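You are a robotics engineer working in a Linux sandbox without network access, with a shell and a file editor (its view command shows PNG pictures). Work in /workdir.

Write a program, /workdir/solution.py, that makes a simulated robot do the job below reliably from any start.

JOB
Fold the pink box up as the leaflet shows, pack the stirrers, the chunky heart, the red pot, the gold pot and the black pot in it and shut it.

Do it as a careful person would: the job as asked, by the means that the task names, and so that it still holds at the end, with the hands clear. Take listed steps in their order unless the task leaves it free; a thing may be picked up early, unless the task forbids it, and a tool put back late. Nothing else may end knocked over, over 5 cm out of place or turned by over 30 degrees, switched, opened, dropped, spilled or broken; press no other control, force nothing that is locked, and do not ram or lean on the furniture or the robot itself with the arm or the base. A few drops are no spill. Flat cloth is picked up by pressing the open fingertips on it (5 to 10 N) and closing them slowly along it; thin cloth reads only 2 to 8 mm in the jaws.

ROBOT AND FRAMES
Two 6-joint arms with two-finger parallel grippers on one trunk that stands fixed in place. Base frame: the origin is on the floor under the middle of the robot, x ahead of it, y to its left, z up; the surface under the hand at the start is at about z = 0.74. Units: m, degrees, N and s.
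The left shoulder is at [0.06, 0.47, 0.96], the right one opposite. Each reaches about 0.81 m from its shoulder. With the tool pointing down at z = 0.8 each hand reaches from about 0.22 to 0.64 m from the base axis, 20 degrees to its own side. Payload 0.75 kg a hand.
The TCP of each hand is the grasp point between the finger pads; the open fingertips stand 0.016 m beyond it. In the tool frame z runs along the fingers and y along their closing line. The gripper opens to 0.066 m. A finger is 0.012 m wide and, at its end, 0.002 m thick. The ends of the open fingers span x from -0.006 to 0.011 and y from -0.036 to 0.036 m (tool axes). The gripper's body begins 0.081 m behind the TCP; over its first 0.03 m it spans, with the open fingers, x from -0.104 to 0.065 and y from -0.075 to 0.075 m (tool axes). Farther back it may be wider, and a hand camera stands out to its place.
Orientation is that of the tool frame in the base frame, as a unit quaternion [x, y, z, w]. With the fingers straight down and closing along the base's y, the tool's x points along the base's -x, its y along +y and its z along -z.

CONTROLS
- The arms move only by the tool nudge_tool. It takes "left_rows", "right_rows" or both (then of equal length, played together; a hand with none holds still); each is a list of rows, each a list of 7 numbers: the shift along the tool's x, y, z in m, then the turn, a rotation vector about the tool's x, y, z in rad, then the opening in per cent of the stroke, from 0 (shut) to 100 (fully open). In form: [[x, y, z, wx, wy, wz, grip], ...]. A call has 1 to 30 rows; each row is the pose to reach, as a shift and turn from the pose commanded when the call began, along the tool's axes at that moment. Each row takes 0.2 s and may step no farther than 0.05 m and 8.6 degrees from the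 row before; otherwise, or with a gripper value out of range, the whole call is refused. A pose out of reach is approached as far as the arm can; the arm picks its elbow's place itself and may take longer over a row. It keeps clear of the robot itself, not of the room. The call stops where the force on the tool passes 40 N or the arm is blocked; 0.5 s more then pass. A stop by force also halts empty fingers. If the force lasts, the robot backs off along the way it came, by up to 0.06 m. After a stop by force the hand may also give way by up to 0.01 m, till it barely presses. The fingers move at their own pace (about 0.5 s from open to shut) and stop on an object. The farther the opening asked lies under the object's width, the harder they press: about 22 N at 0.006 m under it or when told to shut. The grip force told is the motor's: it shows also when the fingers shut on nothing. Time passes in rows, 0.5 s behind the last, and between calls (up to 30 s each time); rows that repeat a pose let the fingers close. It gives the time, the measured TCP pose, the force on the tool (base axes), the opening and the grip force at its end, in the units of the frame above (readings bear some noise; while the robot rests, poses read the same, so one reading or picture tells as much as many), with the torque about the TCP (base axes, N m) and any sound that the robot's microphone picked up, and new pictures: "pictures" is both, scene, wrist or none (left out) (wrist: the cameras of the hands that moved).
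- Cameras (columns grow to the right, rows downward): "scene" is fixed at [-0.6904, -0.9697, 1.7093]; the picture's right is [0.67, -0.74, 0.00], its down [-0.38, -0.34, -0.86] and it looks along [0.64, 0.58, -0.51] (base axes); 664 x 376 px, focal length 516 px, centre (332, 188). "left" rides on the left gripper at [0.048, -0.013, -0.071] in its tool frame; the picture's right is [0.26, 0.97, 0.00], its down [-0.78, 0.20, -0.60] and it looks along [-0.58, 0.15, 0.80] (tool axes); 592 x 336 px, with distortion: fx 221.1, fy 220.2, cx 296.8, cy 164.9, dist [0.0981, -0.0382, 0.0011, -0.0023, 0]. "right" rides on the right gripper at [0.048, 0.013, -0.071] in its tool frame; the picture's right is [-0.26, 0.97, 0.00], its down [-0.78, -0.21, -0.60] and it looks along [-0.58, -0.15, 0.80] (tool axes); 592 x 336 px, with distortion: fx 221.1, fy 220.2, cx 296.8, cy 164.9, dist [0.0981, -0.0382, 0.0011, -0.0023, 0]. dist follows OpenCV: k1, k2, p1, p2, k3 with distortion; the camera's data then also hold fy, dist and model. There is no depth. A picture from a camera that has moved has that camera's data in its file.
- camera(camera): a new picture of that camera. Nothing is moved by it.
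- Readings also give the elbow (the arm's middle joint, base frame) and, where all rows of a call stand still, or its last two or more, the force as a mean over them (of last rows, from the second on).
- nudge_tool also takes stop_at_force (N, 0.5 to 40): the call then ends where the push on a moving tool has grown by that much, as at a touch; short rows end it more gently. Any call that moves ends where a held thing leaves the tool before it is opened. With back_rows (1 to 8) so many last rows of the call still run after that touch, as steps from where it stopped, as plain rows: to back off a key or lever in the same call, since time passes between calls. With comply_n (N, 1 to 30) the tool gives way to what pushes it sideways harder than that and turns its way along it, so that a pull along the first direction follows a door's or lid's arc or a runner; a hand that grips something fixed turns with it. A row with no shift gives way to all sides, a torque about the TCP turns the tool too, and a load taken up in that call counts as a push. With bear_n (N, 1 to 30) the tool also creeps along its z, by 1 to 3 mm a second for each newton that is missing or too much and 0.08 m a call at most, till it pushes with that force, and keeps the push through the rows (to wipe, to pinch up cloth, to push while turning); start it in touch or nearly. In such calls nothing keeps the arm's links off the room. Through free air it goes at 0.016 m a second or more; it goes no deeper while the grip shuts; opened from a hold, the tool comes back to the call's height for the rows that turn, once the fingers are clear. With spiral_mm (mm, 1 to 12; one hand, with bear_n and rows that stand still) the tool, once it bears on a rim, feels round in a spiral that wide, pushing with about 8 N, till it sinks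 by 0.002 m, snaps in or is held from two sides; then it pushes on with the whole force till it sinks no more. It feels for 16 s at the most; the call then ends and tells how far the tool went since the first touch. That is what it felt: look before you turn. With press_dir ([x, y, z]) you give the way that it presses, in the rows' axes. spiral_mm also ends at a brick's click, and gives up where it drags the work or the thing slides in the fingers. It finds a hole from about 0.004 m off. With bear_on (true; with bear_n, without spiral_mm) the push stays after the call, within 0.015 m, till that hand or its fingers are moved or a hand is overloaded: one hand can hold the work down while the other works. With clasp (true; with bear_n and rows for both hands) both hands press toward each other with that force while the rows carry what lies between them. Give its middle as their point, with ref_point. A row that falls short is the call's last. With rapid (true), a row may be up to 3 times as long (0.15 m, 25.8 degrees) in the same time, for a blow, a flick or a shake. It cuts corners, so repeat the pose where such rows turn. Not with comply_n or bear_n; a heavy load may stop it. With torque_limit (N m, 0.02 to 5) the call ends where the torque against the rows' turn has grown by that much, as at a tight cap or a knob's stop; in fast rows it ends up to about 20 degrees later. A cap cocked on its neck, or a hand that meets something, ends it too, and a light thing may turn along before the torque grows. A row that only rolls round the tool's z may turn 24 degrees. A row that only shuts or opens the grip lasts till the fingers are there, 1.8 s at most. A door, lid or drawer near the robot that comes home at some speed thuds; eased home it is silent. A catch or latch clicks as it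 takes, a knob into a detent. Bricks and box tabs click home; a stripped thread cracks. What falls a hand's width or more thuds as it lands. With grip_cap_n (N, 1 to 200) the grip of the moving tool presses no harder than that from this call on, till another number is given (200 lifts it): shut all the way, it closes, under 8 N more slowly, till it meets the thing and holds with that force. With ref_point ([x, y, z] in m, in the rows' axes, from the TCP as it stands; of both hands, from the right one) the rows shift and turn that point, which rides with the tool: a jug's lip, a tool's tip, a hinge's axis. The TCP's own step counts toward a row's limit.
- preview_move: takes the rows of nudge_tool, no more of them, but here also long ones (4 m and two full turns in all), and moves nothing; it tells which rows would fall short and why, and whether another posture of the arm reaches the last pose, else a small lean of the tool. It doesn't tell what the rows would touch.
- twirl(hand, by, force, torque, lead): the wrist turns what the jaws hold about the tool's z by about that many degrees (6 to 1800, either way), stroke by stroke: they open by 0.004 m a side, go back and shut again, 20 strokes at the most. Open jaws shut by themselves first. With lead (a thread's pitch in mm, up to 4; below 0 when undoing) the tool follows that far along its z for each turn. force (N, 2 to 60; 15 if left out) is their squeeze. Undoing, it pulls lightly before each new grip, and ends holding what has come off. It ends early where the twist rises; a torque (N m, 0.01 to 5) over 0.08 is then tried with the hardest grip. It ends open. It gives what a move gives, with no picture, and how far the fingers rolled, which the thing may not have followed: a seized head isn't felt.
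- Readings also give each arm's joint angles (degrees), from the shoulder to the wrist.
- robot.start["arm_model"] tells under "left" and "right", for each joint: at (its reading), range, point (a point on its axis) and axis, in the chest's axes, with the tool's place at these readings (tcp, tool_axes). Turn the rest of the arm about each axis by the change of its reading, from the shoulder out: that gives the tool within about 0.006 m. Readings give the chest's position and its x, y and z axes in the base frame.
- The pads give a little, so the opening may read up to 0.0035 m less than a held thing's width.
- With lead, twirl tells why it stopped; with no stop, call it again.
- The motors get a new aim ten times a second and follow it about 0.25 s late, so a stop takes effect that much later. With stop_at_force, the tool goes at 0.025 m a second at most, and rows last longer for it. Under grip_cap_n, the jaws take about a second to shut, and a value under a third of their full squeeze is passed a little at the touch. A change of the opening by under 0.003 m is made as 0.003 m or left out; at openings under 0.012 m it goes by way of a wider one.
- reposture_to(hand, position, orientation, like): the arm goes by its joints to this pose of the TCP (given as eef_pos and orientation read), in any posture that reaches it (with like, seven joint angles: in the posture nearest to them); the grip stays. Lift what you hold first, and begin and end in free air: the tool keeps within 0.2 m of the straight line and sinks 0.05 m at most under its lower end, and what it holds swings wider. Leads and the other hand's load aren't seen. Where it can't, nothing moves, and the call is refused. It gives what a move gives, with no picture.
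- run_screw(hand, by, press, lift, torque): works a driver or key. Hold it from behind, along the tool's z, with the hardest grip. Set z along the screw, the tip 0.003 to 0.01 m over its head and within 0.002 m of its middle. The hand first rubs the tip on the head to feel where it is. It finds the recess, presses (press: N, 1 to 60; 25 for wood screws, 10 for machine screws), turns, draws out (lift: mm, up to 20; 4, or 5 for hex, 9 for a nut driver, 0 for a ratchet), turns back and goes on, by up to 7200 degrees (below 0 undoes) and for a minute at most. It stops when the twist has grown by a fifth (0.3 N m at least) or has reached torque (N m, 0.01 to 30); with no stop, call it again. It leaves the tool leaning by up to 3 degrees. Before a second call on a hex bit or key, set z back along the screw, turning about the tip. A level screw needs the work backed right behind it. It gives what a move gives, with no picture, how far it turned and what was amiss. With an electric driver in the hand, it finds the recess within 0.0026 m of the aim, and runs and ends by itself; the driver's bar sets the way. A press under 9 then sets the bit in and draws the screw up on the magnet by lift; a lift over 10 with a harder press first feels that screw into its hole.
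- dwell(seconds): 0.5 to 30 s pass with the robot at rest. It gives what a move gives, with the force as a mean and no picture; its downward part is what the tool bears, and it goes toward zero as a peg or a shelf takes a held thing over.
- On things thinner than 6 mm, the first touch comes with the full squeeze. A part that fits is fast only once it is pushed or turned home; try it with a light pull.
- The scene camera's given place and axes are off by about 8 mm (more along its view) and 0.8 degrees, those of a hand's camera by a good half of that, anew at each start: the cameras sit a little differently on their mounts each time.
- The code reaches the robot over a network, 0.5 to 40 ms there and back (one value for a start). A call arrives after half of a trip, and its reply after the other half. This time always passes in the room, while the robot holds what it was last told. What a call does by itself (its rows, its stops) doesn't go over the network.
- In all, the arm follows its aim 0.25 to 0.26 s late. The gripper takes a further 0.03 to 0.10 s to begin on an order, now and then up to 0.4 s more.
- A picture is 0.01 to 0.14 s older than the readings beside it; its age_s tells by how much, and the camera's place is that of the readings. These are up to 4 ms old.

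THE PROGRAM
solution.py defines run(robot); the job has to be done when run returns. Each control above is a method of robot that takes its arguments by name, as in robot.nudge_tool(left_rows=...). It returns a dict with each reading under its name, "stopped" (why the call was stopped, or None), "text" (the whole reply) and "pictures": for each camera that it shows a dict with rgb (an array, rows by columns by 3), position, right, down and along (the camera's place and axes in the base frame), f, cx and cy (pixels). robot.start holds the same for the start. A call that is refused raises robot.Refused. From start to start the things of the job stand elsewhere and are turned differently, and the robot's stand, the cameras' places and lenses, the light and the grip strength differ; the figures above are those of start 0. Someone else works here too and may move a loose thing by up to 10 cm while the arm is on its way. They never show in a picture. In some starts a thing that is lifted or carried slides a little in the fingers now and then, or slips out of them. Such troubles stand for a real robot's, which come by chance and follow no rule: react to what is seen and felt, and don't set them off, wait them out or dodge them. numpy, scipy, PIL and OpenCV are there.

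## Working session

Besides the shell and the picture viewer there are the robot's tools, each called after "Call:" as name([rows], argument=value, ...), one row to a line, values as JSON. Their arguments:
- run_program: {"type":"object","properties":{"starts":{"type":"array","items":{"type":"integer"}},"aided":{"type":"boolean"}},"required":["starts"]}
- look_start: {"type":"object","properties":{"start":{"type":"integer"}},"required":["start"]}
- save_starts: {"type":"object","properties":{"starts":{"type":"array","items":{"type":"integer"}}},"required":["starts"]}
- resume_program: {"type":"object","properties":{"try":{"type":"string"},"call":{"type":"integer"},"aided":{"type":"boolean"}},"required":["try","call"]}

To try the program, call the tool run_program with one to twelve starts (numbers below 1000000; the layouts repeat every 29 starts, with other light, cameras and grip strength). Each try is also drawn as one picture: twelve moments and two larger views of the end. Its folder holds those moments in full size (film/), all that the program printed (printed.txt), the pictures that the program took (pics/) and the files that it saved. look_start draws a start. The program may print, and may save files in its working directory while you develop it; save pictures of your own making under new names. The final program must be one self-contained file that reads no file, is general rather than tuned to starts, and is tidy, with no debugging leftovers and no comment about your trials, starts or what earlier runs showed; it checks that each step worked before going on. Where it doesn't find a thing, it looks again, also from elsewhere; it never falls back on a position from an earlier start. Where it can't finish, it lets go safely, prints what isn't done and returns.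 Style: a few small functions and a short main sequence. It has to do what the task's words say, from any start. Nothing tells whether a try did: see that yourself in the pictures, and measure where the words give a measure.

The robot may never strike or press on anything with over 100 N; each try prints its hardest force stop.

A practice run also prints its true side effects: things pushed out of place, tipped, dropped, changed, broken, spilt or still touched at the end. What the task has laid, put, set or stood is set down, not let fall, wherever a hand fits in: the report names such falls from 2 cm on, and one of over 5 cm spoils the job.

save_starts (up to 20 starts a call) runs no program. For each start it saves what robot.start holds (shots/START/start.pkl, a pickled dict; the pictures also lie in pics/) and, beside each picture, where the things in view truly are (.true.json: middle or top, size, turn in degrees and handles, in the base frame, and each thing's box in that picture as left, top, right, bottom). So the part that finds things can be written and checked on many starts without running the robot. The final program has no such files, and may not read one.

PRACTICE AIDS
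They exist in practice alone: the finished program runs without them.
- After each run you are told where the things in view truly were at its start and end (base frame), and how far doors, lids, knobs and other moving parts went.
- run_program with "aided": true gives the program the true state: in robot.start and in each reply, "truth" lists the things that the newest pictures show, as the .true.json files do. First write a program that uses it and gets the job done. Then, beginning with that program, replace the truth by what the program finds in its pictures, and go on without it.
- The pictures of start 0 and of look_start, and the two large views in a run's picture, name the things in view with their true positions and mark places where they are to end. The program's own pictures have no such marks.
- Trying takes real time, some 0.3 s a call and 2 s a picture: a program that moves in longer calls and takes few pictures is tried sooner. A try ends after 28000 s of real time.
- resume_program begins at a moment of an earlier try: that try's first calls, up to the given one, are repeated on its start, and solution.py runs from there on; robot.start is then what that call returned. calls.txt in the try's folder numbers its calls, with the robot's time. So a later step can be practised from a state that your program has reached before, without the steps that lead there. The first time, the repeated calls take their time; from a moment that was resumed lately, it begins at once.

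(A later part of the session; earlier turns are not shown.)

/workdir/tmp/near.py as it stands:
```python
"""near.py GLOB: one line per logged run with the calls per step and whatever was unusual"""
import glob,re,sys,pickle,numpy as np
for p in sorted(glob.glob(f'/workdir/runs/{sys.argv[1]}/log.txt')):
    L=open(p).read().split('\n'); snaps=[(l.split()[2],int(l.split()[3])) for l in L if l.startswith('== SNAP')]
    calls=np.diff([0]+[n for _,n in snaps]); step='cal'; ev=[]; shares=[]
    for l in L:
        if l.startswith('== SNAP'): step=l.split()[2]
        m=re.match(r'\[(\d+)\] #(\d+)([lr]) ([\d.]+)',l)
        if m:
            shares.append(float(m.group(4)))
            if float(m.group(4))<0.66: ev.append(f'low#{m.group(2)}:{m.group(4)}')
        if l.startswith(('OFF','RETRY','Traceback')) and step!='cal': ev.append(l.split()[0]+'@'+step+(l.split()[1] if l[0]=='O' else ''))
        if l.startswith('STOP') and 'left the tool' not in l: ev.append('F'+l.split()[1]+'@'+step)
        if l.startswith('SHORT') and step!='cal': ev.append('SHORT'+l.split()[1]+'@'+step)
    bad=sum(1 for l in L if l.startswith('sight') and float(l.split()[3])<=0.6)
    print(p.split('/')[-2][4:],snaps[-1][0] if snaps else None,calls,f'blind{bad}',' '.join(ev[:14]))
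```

Call:
run_program(starts=[196,197,198,199,200,201,202,203,204,205,206,207], aided=true)

```text
start 196: the program ran to its end; ended at 1548 s after 789 calls; force stops 0; side effects: none; picture: runs/119_start196/film.png
truly, at the start (base frame, m): pink box middle [0.432, -0.062, 0.741], turned -177.0 degrees; stirrers middle [0.599, 0.216, 0.748], turned 51.0 degrees; pink box inside top [0.432, -0.064, 0.743], turned -177.0 degrees; chunky heart middle [0.286, 0.36, 0.749], turned -172.0 degrees; red pot middle [0.298, 0.287, 0.755], turned 29.0 degrees; gold pot middle [0.418, 0.201, 0.755], turned 38.0 degrees; black pot middle [0.494, 0.382, 0.755], turned -77.0 degrees; pink box right side middle [0.31, -0.069, 0.741], turned to 0.0 degrees (shut 90.0, open 0.0); pink box right front ear middle [0.304, 0.043, 0.741], turned to -0.0 degrees (shut 90.0, open 0.0); pink box front wall middle [0.425, 0.05, 0.741], turned to -0.0 degrees (shut 90.0, open 0.0); pink box wall top middle [0.424, 0.079, 0.741], turned to -0.0 degrees (shut 90.0, open 0.0); pink box right back ear middle [0.316, -0.18, 0.741], turned to 0.0 degrees (shut 90.0, open 0.0); pink box inner wall middle [0.422, 0.107, 0.741], turned to -0.0 degrees (shut 90.0, open 0.0); pink box back wall middle [0.438, -0.174, 0.741], turned to -0.0 degrees (shut 90.0, open 0.0); pink box left side middle [0.554, -0.055, 0.741], turned to 0.0 degrees (shut 90.0, open 0.0); pink box left front ear middle [0.547, 0.057, 0.741], turned to -0.0 degrees (shut 90.0, open 0.0)
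truly, at the end (base frame, m): pink box back wall middle [0.374, -0.155, 0.767], turned to 87.7 degrees (shut 90.0, open 0.0); pink box lid middle [0.374, -0.074, 0.789], turned to 94.6 degrees (shut 90.0, open 0.0); pink box wall top middle [0.374, 0.016, 0.793], turned to 88.5 degrees (shut 90.0, open 0.0); pink box right lid wing middle [0.283, -0.072, 0.769], turned to 93.4 degrees (shut 90.0, open 0.0); pink box right side middle [0.278, -0.067, 0.767], turned to 89.7 degrees (shut 90.0, open 0.0); pink box front wall middle [0.374, 0.019, 0.767], turned to 89.4 degrees (shut 90.0, open 0.0); pink box inner wall middle [0.374, 0.012, 0.768], turned to 90.7 degrees (shut 90.0, open 0.0); pink box left side middle [0.471, -0.068, 0.767], turned to 89.7 degrees (shut 90.0, open 0.0)
truly, parts that move: pink box right side turns from 90 (shut) to 0 (open) degrees: 0 at the start, 0 to 132.4 on the way, 89.7 at the end; pink box right front ear turns from 90 (shut) to 0 (open) degrees: -0 at the start, -0.4 to 147.5 on the way, 89.6 at the end; pink box front wall turns from 90 (shut) to 0 (open) degrees: -0 at the start, -1.7 to 90.7 on the way, 89.4 at the end; pink box wall top turns from 90 (shut) to 0 (open) degrees: -0 at the start, -0.4 to 92.3 on the way, 88.5 at the end; pink box right back ear turns from 90 (shut) to 0 (open) degrees: 0 at the start, 0 to 147.5 on the way, 89.5 at the end; pink box inner wall turns from 90 (shut) to 0 (open) degrees: -0 at the start, -1.1 to 110.1 on the way, 90.7 at the end; pink box back wall turns from 90 (shut) to 0 (open) degrees: -0 at the start, -1.8 to 90.5 on the way, 87.7 at the end; pink box left side turns from 90 (shut) to 0 (open) degrees: 0 at the start, 0 to 141.7 on the way, 89.7 at the end
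ended

start 197: the program ran to its end; ended at 1564 s after 798 calls; force stops 0; side effects: none; picture: runs/119_start197/film.png
truly, at the start (base frame, m): pink box middle [0.323, -0.031, 0.741], turned -162.0 degrees; stirrers middle [0.295, 0.382, 0.748], turned 143.0 degrees; pink box inside top [0.323, -0.033, 0.743], turned -162.0 degrees; chunky heart middle [0.417, 0.205, 0.749], turned 7.0 degrees; red pot middle [0.348, 0.23, 0.755], turned 169.0 degrees; gold pot middle [0.281, 0.216, 0.755], turned 59.0 degrees; black pot middle [0.509, 0.165, 0.755], turned 74.0 degrees; pink box front wall middle [0.288, 0.076, 0.741], turned to -0.0 degrees (shut 90.0, open 0.0); pink box wall top middle [0.279, 0.103, 0.741], turned to -0.0 degrees (shut 90.0, open 0.0); pink box right side middle [0.207, -0.069, 0.741], turned to 0.0 degrees (shut 90.0, open 0.0); pink box inner wall middle [0.271, 0.13, 0.741], turned to -0.0 degrees (shut 90.0, open 0.0); pink box left side middle [0.439, 0.007, 0.741], turned to 0.0 degrees (shut 90.0, open 0.0); pink box left front ear middle [0.404, 0.114, 0.741], turned to -0.0 degrees (shut 90.0, open 0.0); pink box back wall middle [0.358, -0.138, 0.741], turned to -0.0 degrees (shut 90.0, open 0.0); pink box right back ear middle [0.241, -0.175, 0.741], turned to 0.0 degrees (shut 90.0, open 0.0); pink box left back ear middle [0.473, -0.1, 0.741], turned to 0.0 degrees (shut 90.0, open 0.0)
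truly, at the end (base frame, m): pink box back wall middle [0.377, -0.158, 0.767], turned to 87.7 degrees (shut 90.0, open 0.0); pink box lid middle [0.378, -0.078, 0.789], turned to 94.6 degrees (shut 90.0, open 0.0); pink box wall top middle [0.378, 0.013, 0.793], turned to 88.1 degrees (shut 90.0, open 0.0); pink box right lid wing middle [0.287, -0.074, 0.769], turned to 92.8 degrees (shut 90.0, open 0.0); pink box right side middle [0.281, -0.07, 0.767], turned to 89.7 degrees (shut 90.0, open 0.0); pink box front wall middle [0.378, 0.016, 0.767], turned to 89.4 degrees (shut 90.0, open 0.0); pink box inner wall middle [0.378, 0.009, 0.768], turned to 91.0 degrees (shut 90.0, open 0.0); pink box left side middle [0.474, -0.072, 0.767], turned to 89.7 degrees (shut 90.0, open 0.0)
truly, parts that move: pink box front wall turns from 90 (shut) to 0 (open) degrees: -0 at the start, -1.1 to 90.6 on the way, 89.4 at the end; pink box wall top turns from 90 (shut) to 0 (open) degrees: -0 at the start, -0.4 to 92 on the way, 88.1 at the end; pink box right side turns from 90 (shut) to 0 (open) degrees: 0 at the start, 0 to 131.5 on the way, 89.7 at the end; pink box inner wall turns from 90 (shut) to 0 (open) degrees: -0 at the start, -0.9 to 109.6 on the way, 91 at the end; pink box left side turns from 90 (shut) to 0 (open) degrees: 0 at the start, 0 to 141.8 on the way, 89.7 at the end; pink box left front ear turns from 90 (shut) to 0 (open) degrees: -0 at the start, -15 to 147.1 on the way, 89.6 at the end; pink box back wall turns from 90 (shut) to 0 (open) degrees: -0 at the start, -0.1 to 90.5 on the way, 87.7 at the end; pink box right back ear turns from 90 (shut) to 0 (open) degrees: 0 at the start, 0 to 148 on the way, 89.5 at the end
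ended

start 198: the program ran to its end; ended at 1442 s after 736 calls; force stops 0; side effects: none; picture: runs/119_start198/film.png
truly, at the start (base frame, m): pink box middle [0.445, -0.126, 0.741], turned 177.0 degrees; stirrers middle [0.348, 0.21, 0.748], turned 32.0 degrees; pink box inside top [0.445, -0.127, 0.743], turned 177.0 degrees; chunky heart middle [0.381, 0.343, 0.749], turned -120.0 degrees; red pot middle [0.494, 0.247, 0.755], turned -8.0 degrees; gold pot middle [0.567, 0.196, 0.755], turned 80.0 degrees; black pot middle [0.466, 0.134, 0.755], turned -113.0 degrees; pink box right front ear middle [0.329, -0.007, 0.741], turned to -0.0 degrees (shut 90.0, open 0.0); pink box right side middle [0.323, -0.12, 0.741], turned to 0.0 degrees (shut 90.0, open 0.0); pink box front wall middle [0.451, -0.014, 0.741], turned to -0.0 degrees (shut 90.0, open 0.0); pink box wall top middle [0.452, 0.015, 0.741], turned to -0.0 degrees (shut 90.0, open 0.0); pink box inner wall middle [0.453, 0.044, 0.741], turned to -0.0 degrees (shut 90.0, open 0.0); pink box right back ear middle [0.318, -0.231, 0.741], turned to 0.0 degrees (shut 90.0, open 0.0); pink box back wall middle [0.44, -0.238, 0.741], turned to -0.0 degrees (shut 90.0, open 0.0); pink box left front ear middle [0.573, -0.019, 0.741], turned to -0.0 degrees (shut 90.0, open 0.0); pink box left side middle [0.567, -0.132, 0.741], turned to 0.0 degrees (shut 90.0, open 0.0)
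truly, at the end (base frame, m): pink box back wall middle [0.374, -0.156, 0.767], turned to 87.7 degrees (shut 90.0, open 0.0); pink box lid middle [0.374, -0.075, 0.789], turned to 94.6 degrees (shut 90.0, open 0.0); pink box wall top middle [0.374, 0.015, 0.793], turned to 90.2 degrees (shut 90.0, open 0.0); pink box right lid wing middle [0.281, -0.073, 0.769], turned to 88.6 degrees (shut 90.0, open 0.0); pink box right side middle [0.277, -0.068, 0.767], turned to 89.7 degrees (shut 90.0, open 0.0); pink box front wall middle [0.374, 0.019, 0.767], turned to 89.5 degrees (shut 90.0, open 0.0); pink box inner wall middle [0.374, 0.012, 0.767], turned to 90.2 degrees (shut 90.0, open 0.0); pink box left side middle [0.471, -0.068, 0.767], turned to 89.7 degrees (shut 90.0, open 0.0)
truly, parts that move: pink box right front ear turns from 90 (shut) to 0 (open) degrees: -0 at the start, -0.2 to 147.8 on the way, 89.6 at the end; pink box right side turns from 90 (shut) to 0 (open) degrees: 0 at the start, 0 to 127 on the way, 89.7 at the end; pink box front wall turns from 90 (shut) to 0 (open) degrees: -0 at the start, -2 to 90.9 on the way, 89.5 at the end; pink box wall top turns from 90 (shut) to 0 (open) degrees: -0 at the start, -0.4 to 92.3 on the way, 90.2 at the end; pink box inner wall turns from 90 (shut) to 0 (open) degrees: -0 at the start, -1.2 to 109.6 on the way, 90.2 at the end; pink box right back ear turns from 90 (shut) to 0 (open) degrees: 0 at the start, 0 to 147.1 on the way, 89.5 at the end; pink box back wall turns from 90 (shut) to 0 (open) degrees: -0 at the start, -1.8 to 90.5 on the way, 87.7 at the end; pink box left front ear turns from 90 (shut) to 0 (open) degrees: -0 at the start, -5.1 to 144.8 on the way, 89.6 at the end
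ended

start 199: the program ran to its end; ended at 1544 s after 775 calls; force stops 0; side effects: none; picture: runs/119_start199/film.png
truly, at the start (base frame, m): pink box middle [0.377, -0.043, 0.741], turned -170.0 degrees; stirrers middle [0.579, 0.313, 0.748], turned -80.0 degrees; pink box inside top [0.378, -0.045, 0.743], turned -170.0 degrees; chunky heart middle [0.443, 0.278, 0.749], turned -122.0 degrees; red pot middle [0.353, 0.252, 0.755], turned -69.0 degrees; gold pot middle [0.283, 0.216, 0.755], turned -89.0 degrees; black pot middle [0.57, 0.146, 0.755], turned -161.0 degrees; pink box right side middle [0.257, -0.065, 0.741], turned to 0.0 degrees (shut 90.0, open 0.0); pink box front wall middle [0.357, 0.067, 0.741], turned to -0.0 degrees (shut 90.0, open 0.0); pink box back wall middle [0.397, -0.154, 0.741], turned to -0.0 degrees (shut 90.0, open 0.0); pink box wall top middle [0.352, 0.096, 0.741], turned to -0.0 degrees (shut 90.0, open 0.0); pink box right front ear middle [0.237, 0.046, 0.741], turned to -0.0 degrees (shut 90.0, open 0.0); pink box left side middle [0.498, -0.021, 0.741], turned to 0.0 degrees (shut 90.0, open 0.0); pink box right back ear middle [0.277, -0.175, 0.741], turned to 0.0 degrees (shut 90.0, open 0.0); pink box inner wall middle [0.347, 0.124, 0.741], turned to -0.0 degrees (shut 90.0, open 0.0); pink box left front ear middle [0.477, 0.089, 0.741], turned to -0.0 degrees (shut 90.0, open 0.0)
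truly, at the end (base frame, m): pink box back wall middle [0.373, -0.152, 0.767], turned to 87.7 degrees (shut 90.0, open 0.0); pink box lid middle [0.372, -0.072, 0.789], turned to 94.6 degrees (shut 90.0, open 0.0); pink box wall top middle [0.372, 0.019, 0.793], turned to 90.4 degrees (shut 90.0, open 0.0); pink box right lid wing middle [0.281, -0.07, 0.769], turned to 93.7 degrees (shut 90.0, open 0.0); pink box right side middle [0.275, -0.065, 0.767], turned to 89.7 degrees (shut 90.0, open 0.0); pink box front wall middle [0.372, 0.022, 0.767], turned to 89.4 degrees (shut 90.0, open 0.0); pink box inner wall middle [0.372, 0.015, 0.767], turned to 88.8 degrees (shut 90.0, open 0.0); pink box left side middle [0.469, -0.064, 0.767], turned to 89.7 degrees (shut 90.0, open 0.0)
truly, parts that move: pink box right side turns from 90 (shut) to 0 (open) degrees: 0 at the start, 0 to 130.4 on the way, 89.7 at the end; pink box front wall turns from 90 (shut) to 0 (open) degrees: -0 at the start, -1.7 to 90.7 on the way, 89.4 at the end; pink box back wall turns from 90 (shut) to 0 (open) degrees: -0 at the start, -1.3 to 90.5 on the way, 87.7 at the end; pink box wall top turns from 90 (shut) to 0 (open) degrees: -0 at the start, -0.4 to 94 on the way, 90.4 at the end; pink box right front ear turns from 90 (shut) to 0 (open) degrees: -0 at the start, -0.2 to 147.5 on the way, 89.6 at the end; pink box left side turns from 90 (shut) to 0 (open) degrees: 0 at the start, 0 to 142.8 on the way, 89.7 at the end; pink box right back ear turns from 90 (shut) to 0 (open) degrees: 0 at the start, -0.2 to 147.3 on the way, 89.5 at the end; pink box inner wall turns from 90 (shut) to 0 (open) degrees: -0 at the start, -0.8 to 109.6 on the way, 88.8 at the end
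ended

start 200: the program ran to its end; ended at 1450 s after 726 calls; force stops 0; side effects: none; picture: runs/119_start200/film.png
truly, at the start (base frame, m): pink box middle [0.392, -0.074, 0.741], turned -164.0 degrees; stirrers middle [0.555, 0.223, 0.748], turned -125.0 degrees; pink box inside top [0.393, -0.075, 0.743], turned -164.0 degrees; chunky heart middle [0.59, 0.353, 0.749], turned 159.0 degrees; red pot middle [0.455, 0.277, 0.755], turned 61.0 degrees; gold pot middle [0.353, 0.39, 0.755], turned -25.0 degrees; black pot middle [0.3, 0.181, 0.755], turned 94.0 degrees; pink box front wall middle [0.362, 0.034, 0.741], turned to -0.0 degrees (shut 90.0, open 0.0); pink box wall top middle [0.354, 0.062, 0.741], turned to -0.0 degrees (shut 90.0, open 0.0); pink box inner wall middle [0.346, 0.089, 0.741], turned to -0.0 degrees (shut 90.0, open 0.0); pink box right front ear middle [0.244, 0.001, 0.741], turned to -0.0 degrees (shut 90.0, open 0.0); pink box right side middle [0.275, -0.107, 0.741], turned to 0.0 degrees (shut 90.0, open 0.0); pink box left front ear middle [0.479, 0.068, 0.741], turned to -0.0 degrees (shut 90.0, open 0.0); pink box left side middle [0.51, -0.04, 0.741], turned to 0.0 degrees (shut 90.0, open 0.0); pink box back wall middle [0.423, -0.182, 0.741], turned to -0.0 degrees (shut 90.0, open 0.0); pink box right back ear middle [0.306, -0.215, 0.741], turned to 0.0 degrees (shut 90.0, open 0.0)
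truly, at the end (base frame, m): pink box back wall middle [0.374, -0.155, 0.767], turned to 87.7 degrees (shut 90.0, open 0.0); pink box lid middle [0.375, -0.074, 0.789], turned to 94.6 degrees (shut 90.0, open 0.0); pink box wall top middle [0.376, 0.016, 0.793], turned to 88.5 degrees (shut 90.0, open 0.0); pink box right lid wing middle [0.284, -0.071, 0.769], turned to 91.6 degrees (shut 90.0, open 0.0); pink box right side middle [0.279, -0.066, 0.767], turned to 89.7 degrees (shut 90.0, open 0.0); pink box front wall middle [0.376, 0.02, 0.767], turned to 89.4 degrees (shut 90.0, open 0.0); pink box inner wall middle [0.376, 0.012, 0.768], turned to 90.7 degrees (shut 90.0, open 0.0); pink box left side middle [0.472, -0.068, 0.767], turned to 89.7 degrees (shut 90.0, open 0.0)
truly, parts that move: pink box front wall turns from 90 (shut) to 0 (open) degrees: -0 at the start, -2.5 to 90.7 on the way, 89.4 at the end; pink box wall top turns from 90 (shut) to 0 (open) degrees: -0 at the start, -0.3 to 92.5 on the way, 88.5 at the end; pink box inner wall turns from 90 (shut) to 0 (open) degrees: -0 at the start, -1.2 to 110 on the way, 90.7 at the end; pink box right front ear turns from 90 (shut) to 0 (open) degrees: -0 at the start, -0.3 to 147.9 on the way, 89.6 at the end; pink box right side turns from 90 (shut) to 0 (open) degrees: 0 at the start, 0 to 123.6 on the way, 89.7 at the end; pink box left front ear turns from 90 (shut) to 0 (open) degrees: -0 at the start, -17.2 to 147.6 on the way, 89.6 at the end; pink box left side turns from 90 (shut) to 0 (open) degrees: 0 at the start, 0 to 142.3 on the way, 89.7 at the end; pink box back wall turns from 90 (shut) to 0 (open) degrees: -0 at the start, -1.5 to 90.5 on the way, 87.7 at the end
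ended

start 201: the program ran to its end; ended at 1480 s after 762 calls; force stops 0; side effects: none; picture: runs/119_start201/film.png
truly, at the start (base frame, m): pink box middle [0.392, -0.148, 0.741], turned 147.0 degrees; stirrers middle [0.327, 0.296, 0.748], turned -102.0 degrees; pink box inside top [0.391, -0.149, 0.743], turned 147.0 degrees; chunky heart middle [0.308, 0.107, 0.749], turned 110.0 degrees; red pot middle [0.441, 0.251, 0.755], turned -84.0 degrees; gold pot middle [0.506, 0.173, 0.755], turned -167.0 degrees; black pot middle [0.389, 0.18, 0.755], turned 131.0 degrees; pink box right side middle [0.29, -0.081, 0.741], turned to 0.0 degrees (shut 90.0, open 0.0); pink box right front ear middle [0.351, 0.013, 0.741], turned to -0.0 degrees (shut 90.0, open 0.0); pink box front wall middle [0.454, -0.054, 0.741], turned to -0.0 degrees (shut 90.0, open 0.0); pink box right back ear middle [0.229, -0.175, 0.741], turned to 0.0 degrees (shut 90.0, open 0.0); pink box back wall middle [0.331, -0.242, 0.741], turned to -0.0 degrees (shut 90.0, open 0.0); pink box wall top middle [0.469, -0.03, 0.741], turned to -0.0 degrees (shut 90.0, open 0.0); pink box inner wall middle [0.485, -0.006, 0.741], turned to -0.0 degrees (shut 90.0, open 0.0); pink box left side middle [0.494, -0.215, 0.741], turned to 0.0 degrees (shut 90.0, open 0.0); pink box left front ear middle [0.556, -0.12, 0.741], turned to -0.0 degrees (shut 90.0, open 0.0)
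truly, at the end (base frame, m): pink box back wall middle [0.374, -0.156, 0.767], turned to 87.7 degrees (shut 90.0, open 0.0); pink box lid middle [0.374, -0.075, 0.789], turned to 94.6 degrees (shut 90.0, open 0.0); pink box wall top middle [0.374, 0.016, 0.793], turned to 88.8 degrees (shut 90.0, open 0.0); pink box right lid wing middle [0.283, -0.073, 0.769], turned to 92.2 degrees (shut 90.0, open 0.0); pink box right side middle [0.277, -0.068, 0.767], turned to 89.7 degrees (shut 90.0, open 0.0); pink box front wall middle [0.374, 0.019, 0.767], turned to 89.4 degrees (shut 90.0, open 0.0); pink box inner wall middle [0.374, 0.012, 0.768], turned to 90.4 degrees (shut 90.0, open 0.0); pink box left side middle [0.47, -0.068, 0.767], turned to 89.7 degrees (shut 90.0, open 0.0)
truly, parts that move: pink box right side turns from 90 (shut) to 0 (open) degrees: 0 at the start, 0 to 127.7 on the way, 89.7 at the end; pink box right front ear turns from 90 (shut) to 0 (open) degrees: -0 at the start, -0.5 to 147.7 on the way, 89.6 at the end; pink box front wall turns from 90 (shut) to 0 (open) degrees: -0 at the start, -1.9 to 90.7 on the way, 89.4 at the end; pink box right back ear turns from 90 (shut) to 0 (open) degrees: 0 at the start, -0.1 to 148.2 on the way, 89.5 at the end; pink box back wall turns from 90 (shut) to 0 (open) degrees: -0 at the start, -1.2 to 90.5 on the way, 87.7 at the end; pink box wall top turns from 90 (shut) to 0 (open) degrees: -0 at the start, -0.4 to 92.1 on the way, 88.8 at the end; pink box inner wall turns from 90 (shut) to 0 (open) degrees: -0 at the start, -0.6 to 109.8 on the way, 90.4 at the end; pink box left side turns from 90 (shut) to 0 (open) degrees: 0 at the start, 0 to 142.7 on the way, 89.7 at the end
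ended

start 202: the program ran to its end; ended at 1507 s after 777 calls; force stops 0; side effects: none; picture: runs/119_start202/film.png
truly, at the start (base frame, m): pink box middle [0.439, -0.119, 0.741], turned -170.0 degrees; stirrers middle [0.624, 0.24, 0.748], turned -56.0 degrees; pink box inside top [0.439, -0.121, 0.743], turned -170.0 degrees; chunky heart middle [0.537, 0.171, 0.749], turned 75.0 degrees; red pot middle [0.303, 0.234, 0.755], turned -9.0 degrees; gold pot middle [0.391, 0.181, 0.755], turned -136.0 degrees; black pot middle [0.487, 0.267, 0.755], turned -178.0 degrees; pink box right front ear middle [0.3, -0.029, 0.741], turned to -0.0 degrees (shut 90.0, open 0.0); pink box right side middle [0.318, -0.14, 0.741], turned to 0.0 degrees (shut 90.0, open 0.0); pink box inner wall middle [0.41, 0.048, 0.741], turned to -0.0 degrees (shut 90.0, open 0.0); pink box wall top middle [0.415, 0.02, 0.741], turned to -0.0 degrees (shut 90.0, open 0.0); pink box front wall middle [0.42, -0.009, 0.741], turned to -0.0 degrees (shut 90.0, open 0.0); pink box right back ear middle [0.337, -0.25, 0.741], turned to 0.0 degrees (shut 90.0, open 0.0); pink box left front ear middle [0.54, 0.012, 0.741], turned to -0.0 degrees (shut 90.0, open 0.0); pink box back wall middle [0.457, -0.23, 0.741], turned to -0.0 degrees (shut 90.0, open 0.0); pink box left side middle [0.559, -0.099, 0.741], turned to 0.0 degrees (shut 90.0, open 0.0)
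truly, at the end (base frame, m): pink box back wall middle [0.384, -0.159, 0.767], turned to 87.7 degrees (shut 90.0, open 0.0); pink box lid middle [0.384, -0.078, 0.789], turned to 94.6 degrees (shut 90.0, open 0.0); pink box right lid wing middle [0.294, -0.076, 0.769], turned to 93.9 degrees (shut 90.0, open 0.0); pink box right side middle [0.288, -0.071, 0.767], turned to 89.7 degrees (shut 90.0, open 0.0); pink box wall top middle [0.384, 0.012, 0.792], turned to 92.0 degrees (shut 90.0, open 0.0); pink box front wall middle [0.384, 0.016, 0.767], turned to 89.5 degrees (shut 90.0, open 0.0); pink box inner wall middle [0.384, 0.009, 0.767], turned to 88.5 degrees (shut 90.0, open 0.0); pink box left side middle [0.481, -0.071, 0.767], turned to 89.7 degrees (shut 90.0, open 0.0)
truly, parts that move: pink box right front ear turns from 90 (shut) to 0 (open) degrees: -0 at the start, -0.6 to 147.6 on the way, 89.6 at the end; pink box right side turns from 90 (shut) to 0 (open) degrees: 0 at the start, 0 to 134.2 on the way, 89.7 at the end; pink box inner wall turns from 90 (shut) to 0 (open) degrees: -0 at the start, -0.7 to 110 on the way, 88.5 at the end; pink box wall top turns from 90 (shut) to 0 (open) degrees: -0 at the start, -0.4 to 94.1 on the way, 92 at the end; pink box front wall turns from 90 (shut) to 0 (open) degrees: -0 at the start, -2.1 to 90.7 on the way, 89.5 at the end; pink box right back ear turns from 90 (shut) to 0 (open) degrees: 0 at the start, -0.2 to 147.8 on the way, 89.5 at the end; pink box left front ear turns from 90 (shut) to 0 (open) degrees: -0 at the start, -16 to 147.6 on the way, 89.6 at the end; pink box back wall turns from 90 (shut) to 0 (open) degrees: -0 at the start, -1.3 to 90.5 on the way, 87.7 at the end
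ended

start 203: the program ran to its end; ended at 1502 s after 759 calls; force stops 1, the hardest at 40 N; side effects: none; picture: runs/119_start203/film.png
truly, at the start (base frame, m): pink box middle [0.397, -0.073, 0.741], turned 157.0 degrees; stirrers middle [0.317, 0.345, 0.748], turned 62.0 degrees; pink box inside top [0.396, -0.075, 0.743], turned 157.0 degrees; chunky heart middle [0.49, 0.287, 0.749], turned -163.0 degrees; red pot middle [0.423, 0.167, 0.755], turned -16.0 degrees; gold pot middle [0.32, 0.155, 0.755], turned 100.0 degrees; black pot middle [0.397, 0.247, 0.755], turned -106.0 degrees; pink box right side middle [0.285, -0.024, 0.741], turned to 0.0 degrees (shut 90.0, open 0.0); pink box right front ear middle [0.33, 0.079, 0.741], turned to -0.0 degrees (shut 90.0, open 0.0); pink box right back ear middle [0.241, -0.127, 0.741], turned to 0.0 degrees (shut 90.0, open 0.0); pink box front wall middle [0.442, 0.03, 0.741], turned to -0.0 degrees (shut 90.0, open 0.0); pink box back wall middle [0.352, -0.176, 0.741], turned to -0.0 degrees (shut 90.0, open 0.0); pink box wall top middle [0.453, 0.057, 0.741], turned to -0.0 degrees (shut 90.0, open 0.0); pink box inner wall middle [0.464, 0.083, 0.741], turned to -0.0 degrees (shut 90.0, open 0.0); pink box right lid wing middle [0.206, -0.233, 0.741], turned to 0.0 degrees (shut 90.0, open 0.0); pink box left side middle [0.509, -0.121, 0.741], turned to 0.0 degrees (shut 90.0, open 0.0)
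truly, at the end (base frame, m): pink box middle [0.374, -0.064, 0.741], turned -179.0 degrees; pink box back wall middle [0.375, -0.151, 0.767], turned to 87.7 degrees (shut 90.0, open 0.0); pink box lid middle [0.374, -0.071, 0.789], turned to 94.6 degrees (shut 90.0, open 0.0); pink box wall top middle [0.372, 0.02, 0.793], turned to 90.0 degrees (shut 90.0, open 0.0); pink box right lid wing middle [0.283, -0.069, 0.769], turned to 92.5 degrees (shut 90.0, open 0.0); pink box right side middle [0.277, -0.065, 0.767], turned to 89.6 degrees (shut 90.0, open 0.0); pink box front wall middle [0.372, 0.023, 0.767], turned to 89.4 degrees (shut 90.0, open 0.0); pink box inner wall middle [0.373, 0.016, 0.767], turned to 89.2 degrees (shut 90.0, open 0.0); pink box left side middle [0.47, -0.062, 0.767], turned to 89.7 degrees (shut 90.0, open 0.0); box leaflet middle [0.686, -0.138, 0.873], turned -95.0 degrees
truly, parts that move: pink box right side turns from 90 (shut) to 0 (open) degrees: 0 at the start, 0 to 129.1 on the way, 89.6 at the end; pink box right front ear turns from 90 (shut) to 0 (open) degrees: -0 at the start, -0.5 to 147.6 on the way, 89.6 at the end; pink box right back ear turns from 90 (shut) to 0 (open) degrees: 0 at the start, -0.4 to 148.6 on the way, 89.5 at the end; pink box front wall turns from 90 (shut) to 0 (open) degrees: -0 at the start, -2.2 to 90.6 on the way, 89.4 at the end; pink box back wall turns from 90 (shut) to 0 (open) degrees: -0 at the start, -0.7 to 90.5 on the way, 87.7 at the end; pink box wall top turns from 90 (shut) to 0 (open) degrees: -0 at the start, -0.4 to 93.9 on the way, 90 at the end; pink box inner wall turns from 90 (shut) to 0 (open) degrees: -0 at the start, -1.1 to 109.7 on the way, 89.2 at the end; pink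 box right lid wing turns from 90 (shut) to 0 (open) degrees: 0 at the start, 0 to 155.5 on the way, 92.5 at the end
ended

start 204: the program ran to its end; ended at 1474 s after 769 calls; force stops 0; side effects: none; picture: runs/119_start204/film.png
truly, at the start (base frame, m): pink box middle [0.335, -0.096, 0.741], turned -162.0 degrees; stirrers middle [0.511, 0.105, 0.748], turned -38.0 degrees; pink box inside top [0.336, -0.098, 0.743], turned -162.0 degrees; chunky heart middle [0.314, 0.184, 0.749], turned 116.0 degrees; red pot middle [0.533, 0.252, 0.755], turned -40.0 degrees; gold pot middle [0.433, 0.301, 0.755], turned 124.0 degrees; black pot middle [0.435, 0.368, 0.755], turned -47.0 degrees; pink box front wall middle [0.301, 0.011, 0.741], turned to -0.0 degrees (shut 90.0, open 0.0); pink box wall top middle [0.292, 0.038, 0.741], turned to -0.0 degrees (shut 90.0, open 0.0); pink box left front ear middle [0.417, 0.049, 0.741], turned to -0.0 degrees (shut 90.0, open 0.0); pink box left side middle [0.452, -0.058, 0.741], turned to 0.0 degrees (shut 90.0, open 0.0); pink box inner wall middle [0.283, 0.065, 0.741], turned to -0.0 degrees (shut 90.0, open 0.0); pink box right side middle [0.219, -0.134, 0.741], turned to 0.0 degrees (shut 90.0, open 0.0); pink box back wall middle [0.37, -0.203, 0.741], turned to -0.0 degrees (shut 90.0, open 0.0); pink box left back ear middle [0.486, -0.165, 0.741], turned to 0.0 degrees (shut 90.0, open 0.0); pink box right back ear middle [0.254, -0.24, 0.741], turned to 0.0 degrees (shut 90.0, open 0.0)
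truly, at the end (base frame, m): pink box back wall middle [0.376, -0.155, 0.767], turned to 87.7 degrees (shut 90.0, open 0.0); pink box lid middle [0.376, -0.075, 0.789], turned to 94.6 degrees (shut 90.0, open 0.0); pink box right lid wing middle [0.285, -0.071, 0.769], turned to 91.7 degrees (shut 90.0, open 0.0); pink box wall top middle [0.377, 0.016, 0.793], turned to 88.6 degrees (shut 90.0, open 0.0); pink box right side middle [0.279, -0.067, 0.767], turned to 89.7 degrees (shut 90.0, open 0.0); pink box front wall middle [0.377, 0.019, 0.767], turned to 89.4 degrees (shut 90.0, open 0.0); pink box inner wall middle [0.377, 0.012, 0.768], turned to 90.6 degrees (shut 90.0, open 0.0); pink box left side middle [0.473, -0.068, 0.767], turned to 89.7 degrees (shut 90.0, open 0.0)
truly, parts that move: pink box front wall turns from 90 (shut) to 0 (open) degrees: -0 at the start, -1.5 to 90.8 on the way, 89.4 at the end; pink box wall top turns from 90 (shut) to 0 (open) degrees: -0 at the start, -0.4 to 92.4 on the way, 88.6 at the end; pink box left front ear turns from 90 (shut) to 0 (open) degrees: -0 at the start, -14 to 146.2 on the way, 89.6 at the end; pink box left side turns from 90 (shut) to 0 (open) degrees: 0 at the start, 0 to 141.3 on the way, 89.7 at the end; pink box inner wall turns from 90 (shut) to 0 (open) degrees: -0 at the start, -0.9 to 109.8 on the way, 90.6 at the end; pink box right side turns from 90 (shut) to 0 (open) degrees: 0 at the start, 0 to 129.1 on the way, 89.7 at the end; pink box back wall turns from 90 (shut) to 0 (open) degrees: -0 at the start, -0.4 to 90.5 on the way, 87.7 at the end; pink box left back ear turns from 90 (shut) to 0 (open) degrees: 0 at the start, -14 to 146.8 on the way, 89.5 at the end
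ended

start 205: the program ran to its end; ended at 1522 s after 767 calls; force stops 0; side effects: none; picture: runs/119_start205/film.png
truly, at the start (base frame, m): pink box middle [0.379, -0.1, 0.741], turned 153.0 degrees; stirrers middle [0.325, 0.311, 0.748], turned -90.0 degrees; pink box inside top [0.379, -0.102, 0.743], turned 153.0 degrees; chunky heart middle [0.402, 0.305, 0.749], turned -86.0 degrees; red pot middle [0.394, 0.149, 0.755], turned -108.0 degrees; gold pot middle [0.52, 0.116, 0.755], turned 116.0 degrees; black pot middle [0.525, 0.27, 0.755], turned 175.0 degrees; pink box right side middle [0.27, -0.046, 0.741], turned to 0.0 degrees (shut 90.0, open 0.0); pink box front wall middle [0.43, 0.0, 0.741], turned to -0.0 degrees (shut 90.0, open 0.0); pink box right front ear middle [0.321, 0.055, 0.741], turned to -0.0 degrees (shut 90.0, open 0.0); pink box wall top middle [0.443, 0.026, 0.741], turned to -0.0 degrees (shut 90.0, open 0.0); pink box inner wall middle [0.455, 0.051, 0.741], turned to -0.0 degrees (shut 90.0, open 0.0); pink box back wall middle [0.329, -0.201, 0.741], turned to -0.0 degrees (shut 90.0, open 0.0); pink box right back ear middle [0.22, -0.146, 0.741], turned to 0.0 degrees (shut 90.0, open 0.0); pink box left side middle [0.488, -0.155, 0.741], turned to 0.0 degrees (shut 90.0, open 0.0); pink box left front ear middle [0.539, -0.055, 0.741], turned to -0.0 degrees (shut 90.0, open 0.0)
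truly, at the end (base frame, m): pink box back wall middle [0.382, -0.159, 0.767], turned to 87.7 degrees (shut 90.0, open 0.0); pink box lid middle [0.382, -0.078, 0.789], turned to 94.6 degrees (shut 90.0, open 0.0); pink box right lid wing middle [0.291, -0.076, 0.769], turned to 93.9 degrees (shut 90.0, open 0.0); pink box wall top middle [0.382, 0.012, 0.792], turned to 90.6 degrees (shut 90.0, open 0.0); pink box right side middle [0.285, -0.071, 0.767], turned to 89.7 degrees (shut 90.0, open 0.0); pink box front wall middle [0.382, 0.015, 0.767], turned to 89.5 degrees (shut 90.0, open 0.0); pink box inner wall middle [0.382, 0.009, 0.767], turned to 89.2 degrees (shut 90.0, open 0.0); pink box lid flap middle [0.382, 0.004, 0.765], turned to 84.4 degrees (shut 90.0, open 0.0); pink box left side middle [0.479, -0.072, 0.767], turned to 89.7 degrees (shut 90.0, open 0.0); box leaflet middle [0.677, -0.13, 0.873], turned -84.0 degrees
truly, parts that move: pink box right side turns from 90 (shut) to 0 (open) degrees: 0 at the start, 0 to 129.1 on the way, 89.7 at the end; pink box front wall turns from 90 (shut) to 0 (open) degrees: -0 at the start, -0.9 to 90.7 on the way, 89.5 at the end; pink box right front ear turns from 90 (shut) to 0 (open) degrees: -0 at the start, -0.4 to 147.6 on the way, 89.6 at the end; pink box wall top turns from 90 (shut) to 0 (open) degrees: -0 at the start, -0.5 to 93.3 on the way, 90.6 at the end; pink box inner wall turns from 90 (shut) to 0 (open) degrees: -0 at the start, -1.2 to 109.7 on the way, 89.2 at the end; pink box back wall turns from 90 (shut) to 0 (open) degrees: -0 at the start, -0.7 to 90.5 on the way, 87.7 at the end; pink box right back ear turns from 90 (shut) to 0 (open) degrees: 0 at the start, 0 to 148 on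 the way, 89.5 at the end; pink box left side turns from 90 (shut) to 0 (open) degrees: 0 at the start, 0 to 142.3 on the way, 89.7 at the end
ended

start 206: the program ran to its end; ended at 1637 s after 840 calls; force stops 0; side effects: none; picture: runs/119_start206/film.png
truly, at the start (base frame, m): pink box middle [0.4, -0.047, 0.741], turned 162.0 degrees; stirrers middle [0.488, 0.292, 0.748], turned -86.0 degrees; pink box inside top [0.4, -0.048, 0.743], turned 162.0 degrees; chunky heart middle [0.306, 0.36, 0.749], turned -64.0 degrees; red pot middle [0.431, 0.301, 0.755], turned -57.0 degrees; gold pot middle [0.351, 0.206, 0.755], turned 49.0 degrees; black pot middle [0.558, 0.278, 0.755], turned 60.0 degrees; pink box right side middle [0.284, -0.01, 0.741], turned to 0.0 degrees (shut 90.0, open 0.0); pink box right front ear middle [0.318, 0.097, 0.741], turned to -0.0 degrees (shut 90.0, open 0.0); pink box right back ear middle [0.25, -0.116, 0.741], turned to 0.0 degrees (shut 90.0, open 0.0); pink box front wall middle [0.434, 0.06, 0.741], turned to -0.0 degrees (shut 90.0, open 0.0); pink box back wall middle [0.366, -0.154, 0.741], turned to -0.0 degrees (shut 90.0, open 0.0); pink box wall top middle [0.443, 0.088, 0.741], turned to -0.0 degrees (shut 90.0, open 0.0); pink box inner wall middle [0.451, 0.115, 0.741], turned to -0.0 degrees (shut 90.0, open 0.0); pink box right lid wing middle [0.226, -0.225, 0.741], turned to 0.0 degrees (shut 90.0, open 0.0); pink box left side middle [0.517, -0.084, 0.741], turned to 0.0 degrees (shut 90.0, open 0.0)
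truly, at the end (base frame, m): pink box middle [0.275, 0.08, 0.741], turned -178.0 degrees; stirrers middle [0.227, 0.073, 0.751], turned 78.0 degrees; pink box inside top [0.275, 0.078, 0.743], turned -178.0 degrees; chunky heart middle [0.322, 0.046, 0.752], turned -9.0 degrees; red pot middle [0.267, 0.025, 0.758], turned -22.0 degrees; gold pot middle [0.321, 0.127, 0.758], turned 61.0 degrees; black pot middle [0.275, 0.085, 0.758], turned 52.0 degrees; pink box wall top middle [0.272, 0.163, 0.792], turned to 91.5 degrees (shut 90.0, open 0.0); pink box front wall middle [0.272, 0.167, 0.767], turned to 89.4 degrees (shut 90.0, open 0.0); pink box inner wall middle [0.272, 0.16, 0.767], turned to 87.7 degrees (shut 90.0, open 0.0); pink box right side middle [0.179, 0.076, 0.767], turned to 90.3 degrees (shut 90.0, open 0.0); pink box lid flap middle [0.281, -0.05, 0.951], turned to 55.1 degrees (shut 90.0, open 0.0); pink box left side middle [0.372, 0.084, 0.767], turned to 89.4 degrees (shut 90.0, open 0.0); pink box right lid wing middle [0.189, -0.04, 0.862], turned to 92.0 degrees (shut 90.0, open 0.0); pink box right back ear middle [0.211, -0.007, 0.767], turned to 87.7 degrees (shut 90.0, open 0.0); pink box lid middle [0.281, -0.055, 0.856], turned to 41.2 degrees (shut 90.0, open 0.0)
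truly, parts that move: pink box right side turns from 90 (shut) to 0 (open) degrees: 0 at the start, 0 to 131.5 on the way, 90.3 at the end; pink box right front ear turns from 90 (shut) to 0 (open) degrees: -0 at the start, -0.5 to 148.1 on the way, 89.6 at the end; pink box right back ear turns from 90 (shut) to 0 (open) degrees: 0 at the start, -0.5 to 148.1 on the way, 87.7 at the end; pink box front wall turns from 90 (shut) to 0 (open) degrees: -0 at the start, -1.7 to 90.7 on the way, 89.4 at the end; pink box back wall turns from 90 (shut) to 0 (open) degrees: -0 at the start, -0.4 to 90.5 on the way, 41.5 at the end; pink box wall top turns from 90 (shut) to 0 (open) degrees: -0 at the start, -0.4 to 92.2 on the way, 91.5 at the end; pink box inner wall turns from 90 (shut) to 0 (open) degrees: -0 at the start, -1.2 to 110.2 on the way, 87.7 at the end; pink box right lid wing turns from 90 (shut) to 0 (open) degrees: 0 at the start, 0 to 156.1 on the way, 92 at the end
uble("the box is not found")
<run_path>.Trouble: the box is not found

start 207: the program ran to its end; ended at 1564 s after 788 calls; force stops 0; side effects: none; picture: runs/119_start207/film.png
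truly, at the start (base frame, m): pink box middle [0.428, -0.074, 0.741], turned -180.0 degrees; stirrers middle [0.353, 0.224, 0.748], turned 93.0 degrees; pink box inside top [0.428, -0.076, 0.743], turned -180.0 degrees; chunky heart middle [0.371, 0.36, 0.749], turned 138.0 degrees; red pot middle [0.527, 0.258, 0.755], turned 6.0 degrees; gold pot middle [0.601, 0.267, 0.755], turned 123.0 degrees; black pot middle [0.541, 0.185, 0.755], turned -5.0 degrees; pink box right side middle [0.306, -0.074, 0.741], turned to 0.0 degrees (shut 90.0, open 0.0); pink box right front ear middle [0.306, 0.038, 0.741], turned to -0.0 degrees (shut 90.0, open 0.0); pink box right back ear middle [0.306, -0.186, 0.741], turned to 0.0 degrees (shut 90.0, open 0.0); pink box front wall middle [0.428, 0.038, 0.741], turned to -0.0 degrees (shut 90.0, open 0.0); pink box wall top middle [0.428, 0.067, 0.741], turned to -0.0 degrees (shut 90.0, open 0.0); pink box inner wall middle [0.428, 0.095, 0.741], turned to -0.0 degrees (shut 90.0, open 0.0); pink box back wall middle [0.428, -0.186, 0.741], turned to -0.0 degrees (shut 90.0, open 0.0); pink box right lid wing middle [0.317, -0.297, 0.741], turned to 0.0 degrees (shut 90.0, open 0.0); pink box left side middle [0.55, -0.074, 0.741], turned to 0.0 degrees (shut 90.0, open 0.0)
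truly, at the end (base frame, m): pink box back wall middle [0.371, -0.151, 0.767], turned to 87.7 degrees (shut 90.0, open 0.0); pink box lid middle [0.37, -0.071, 0.789], turned to 94.6 degrees (shut 90.0, open 0.0); pink box wall top middle [0.368, 0.02, 0.793], turned to 89.1 degrees (shut 90.0, open 0.0); pink box right lid wing middle [0.278, -0.07, 0.769], turned to 92.2 degrees (shut 90.0, open 0.0); pink box right side middle [0.273, -0.065, 0.767], turned to 89.7 degrees (shut 90.0, open 0.0); pink box front wall middle [0.368, 0.023, 0.767], turned to 89.4 degrees (shut 90.0, open 0.0); pink box inner wall middle [0.368, 0.016, 0.768], turned to 90.2 degrees (shut 90.0, open 0.0); pink box left side middle [0.466, -0.062, 0.767], turned to 89.7 degrees (shut 90.0, open 0.0)
truly, parts that move: pink box right side turns from 90 (shut) to 0 (open) degrees: 0 at the start, 0 to 130.2 on the way, 89.7 at the end; pink box right front ear turns from 90 (shut) to 0 (open) degrees: -0 at the start, -0.8 to 147.9 on the way, 89.6 at the end; pink box right back ear turns from 90 (shut) to 0 (open) degrees: 0 at the start, -0.8 to 148.7 on the way, 89.5 at the end; pink box front wall turns from 90 (shut) to 0 (open) degrees: -0 at the start, -2.1 to 91 on the way, 89.4 at the end; pink box wall top turns from 90 (shut) to 0 (open) degrees: -0 at the start, -0.3 to 92.4 on the way, 89.1 at the end; pink box inner wall turns from 90 (shut) to 0 (open) degrees: -0 at the start, -1 to 110.1 on the way, 90.2 at the end; pink box back wall turns from 90 (shut) to 0 (open) degrees: -0 at the start, -2 to 90.5 on the way, 87.7 at the end; pink box right lid wing turns from 90 (shut) to 0 (open) degrees: 0 at the start, 0 to 157.4 on the way, 92.2 at the end
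ended
```

```bash
cd /workdir; python3 tmp/near.py '119_*'; grep -A1 "stir" runs/119_start206/log.txt | grep rim; grep rim runs/119_start206/log.txt; sed -n '/SNAP shut_lid/,$p' runs/119_start206/log.txt | cut -c1-130 | head -32
```

```text
start196 end [ 28 171  80  36  59  44 213 123  35] blind1 
start197 end [ 28 189  80  36  59  43 206 122  35] blind0 
start198 end [ 28 160  80  36  55  43 191 108  35] blind0 
start199 end [ 28 170  80  36  55  43 206 122  35] blind0 
start200 end [ 28 145  80  36  55  43 190 114  35] blind0 low#48:0.63 low#49:0.65
start201 end [ 28 175  80  36  55  43 193 117  35] blind0 
start202 end [ 28 159  80  36  59  59 198 112  46] blind0 
start203 end [ 28 176  80  36  59  44 194 107  35] blind0 F530@crease_lid
start204 end [ 28 184  80  36  55  43 194 114  35] blind0 
start205 end [ 28 174  80  36  59  43 204 108  35] blind0 
start206 shut_lid [ 28 172  80  36  55  43 195 113] blind0 low#97:0.60 RETRY@shut_lid OFF@shut_lid787 OFF@shut_lid789 SHORT792@shut_lid OFF@shut_lid793 SHORT795@shut_lid OFF@shut_lid796 low#103:0.59 low#118:0.35 low#119:0.38 low#120:0.34 low#121:0.37 low#122:0.34
start207 end [ 28 185  80  36  55  43 206 120  35] blind0 
   rim [ 0.0264 -0.0501] [0.0799 0.0636]
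   rim [ 0.0264 -0.0501] [0.0799 0.0636]
   rim [-0.0711  0.0119] [-0.0176  0.0627]
   rim [-0.0026  0.0357] [0.032  0.0703]
   rim [-0.0613 -0.0562] [-0.0267 -0.0216]
   rim [-0.0131 -0.0178] [0.0215 0.0168]
== SNAP shut_lid 722
[724] #93r 0.81 [375 -69 180] [ 3 -5  0] BW:34/34 L:-1/-1
[726] #94l 0.83 [375 -67 180] [ 3 -3  0] 
[737] #95l 0.74 [376 -63 180] [ 4 -1  0] LBE:83/90 BW:91/90 LF:53/52 L:61/62
[740]    flap pushed [-0.001  -0.0796  0.1013] LF=78 
[741]    lid down [-0.0048 -0.0733  0.0629] L=75 LF=96 
[745] #96l 0.74 [379 -65 179] [ 5 -1  0] LBE:83/90 BW:91/90 LF:96/95 L:74/75
flap tip -0.07839593041588239 0.05137304968171027
[748] #97l 0.60 [376 -60 179] [ 4 -1  0] LBE:83/89 BW:86/86 LF:68/95 L:71/79
[751]    flap pushed [ 0.0005 -0.0805  0.0855] LF=89 
[752]    lid down [-0.0056 -0.072   0.0619] BW=90 L=75 LF=95 
[756] #98l 0.71 [379 -65 180] [ 4 -2  0] LBE:83/90 BW:91/90 LF:96/95 L:74/75
flap tip -0.07834193550749441 0.051381844857731195
[759] #99l 0.66 [377 -59 180] [ 4 -1  0] LBE:83/89 BW:86/86 LF:90/95 L:72/79
[762]    flap pushed [ 0.0014 -0.0804  0.0843] LF=89 
[763]    lid down [-0.0068 -0.0698  0.0633] BW=90 L=75 LF=96 
[767] #100l 0.68 [382 -65 180] [ 4 -1  1] LBE:83/90 BW:91/90 LF:95/95 L:75/75
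flap tip -0.07913931959086698 0.051367012076549576
RETRY t
    step(rig, box)
    ~~~~^^^^^^^^^^
  File "solution.py", line 1706, in shut_lid
    get_flap_in(rig, box, frame)
    ~~~~~~~~~~~^^^^^^^^^^^^^^^^^
  File "solution.py", line 1669, in get_flap_in
    raise Trouble("the lid's flap does not go in")
<run_path>.Trouble: the lid's flap does not go in

[778] #101r 0.83 [378 -66 180] [ 3 -7  1] LBE:83/89 BW:85/86 LF:60/89 L:81/79
[782]    lid pressed [-0.0046 -0.0495  0.0891] IW=87 WT=92 
OFF 787 left [0.0106 0.001  0.004 ]
OFF 789 left [0.0102 0.0012 0.0034]
```

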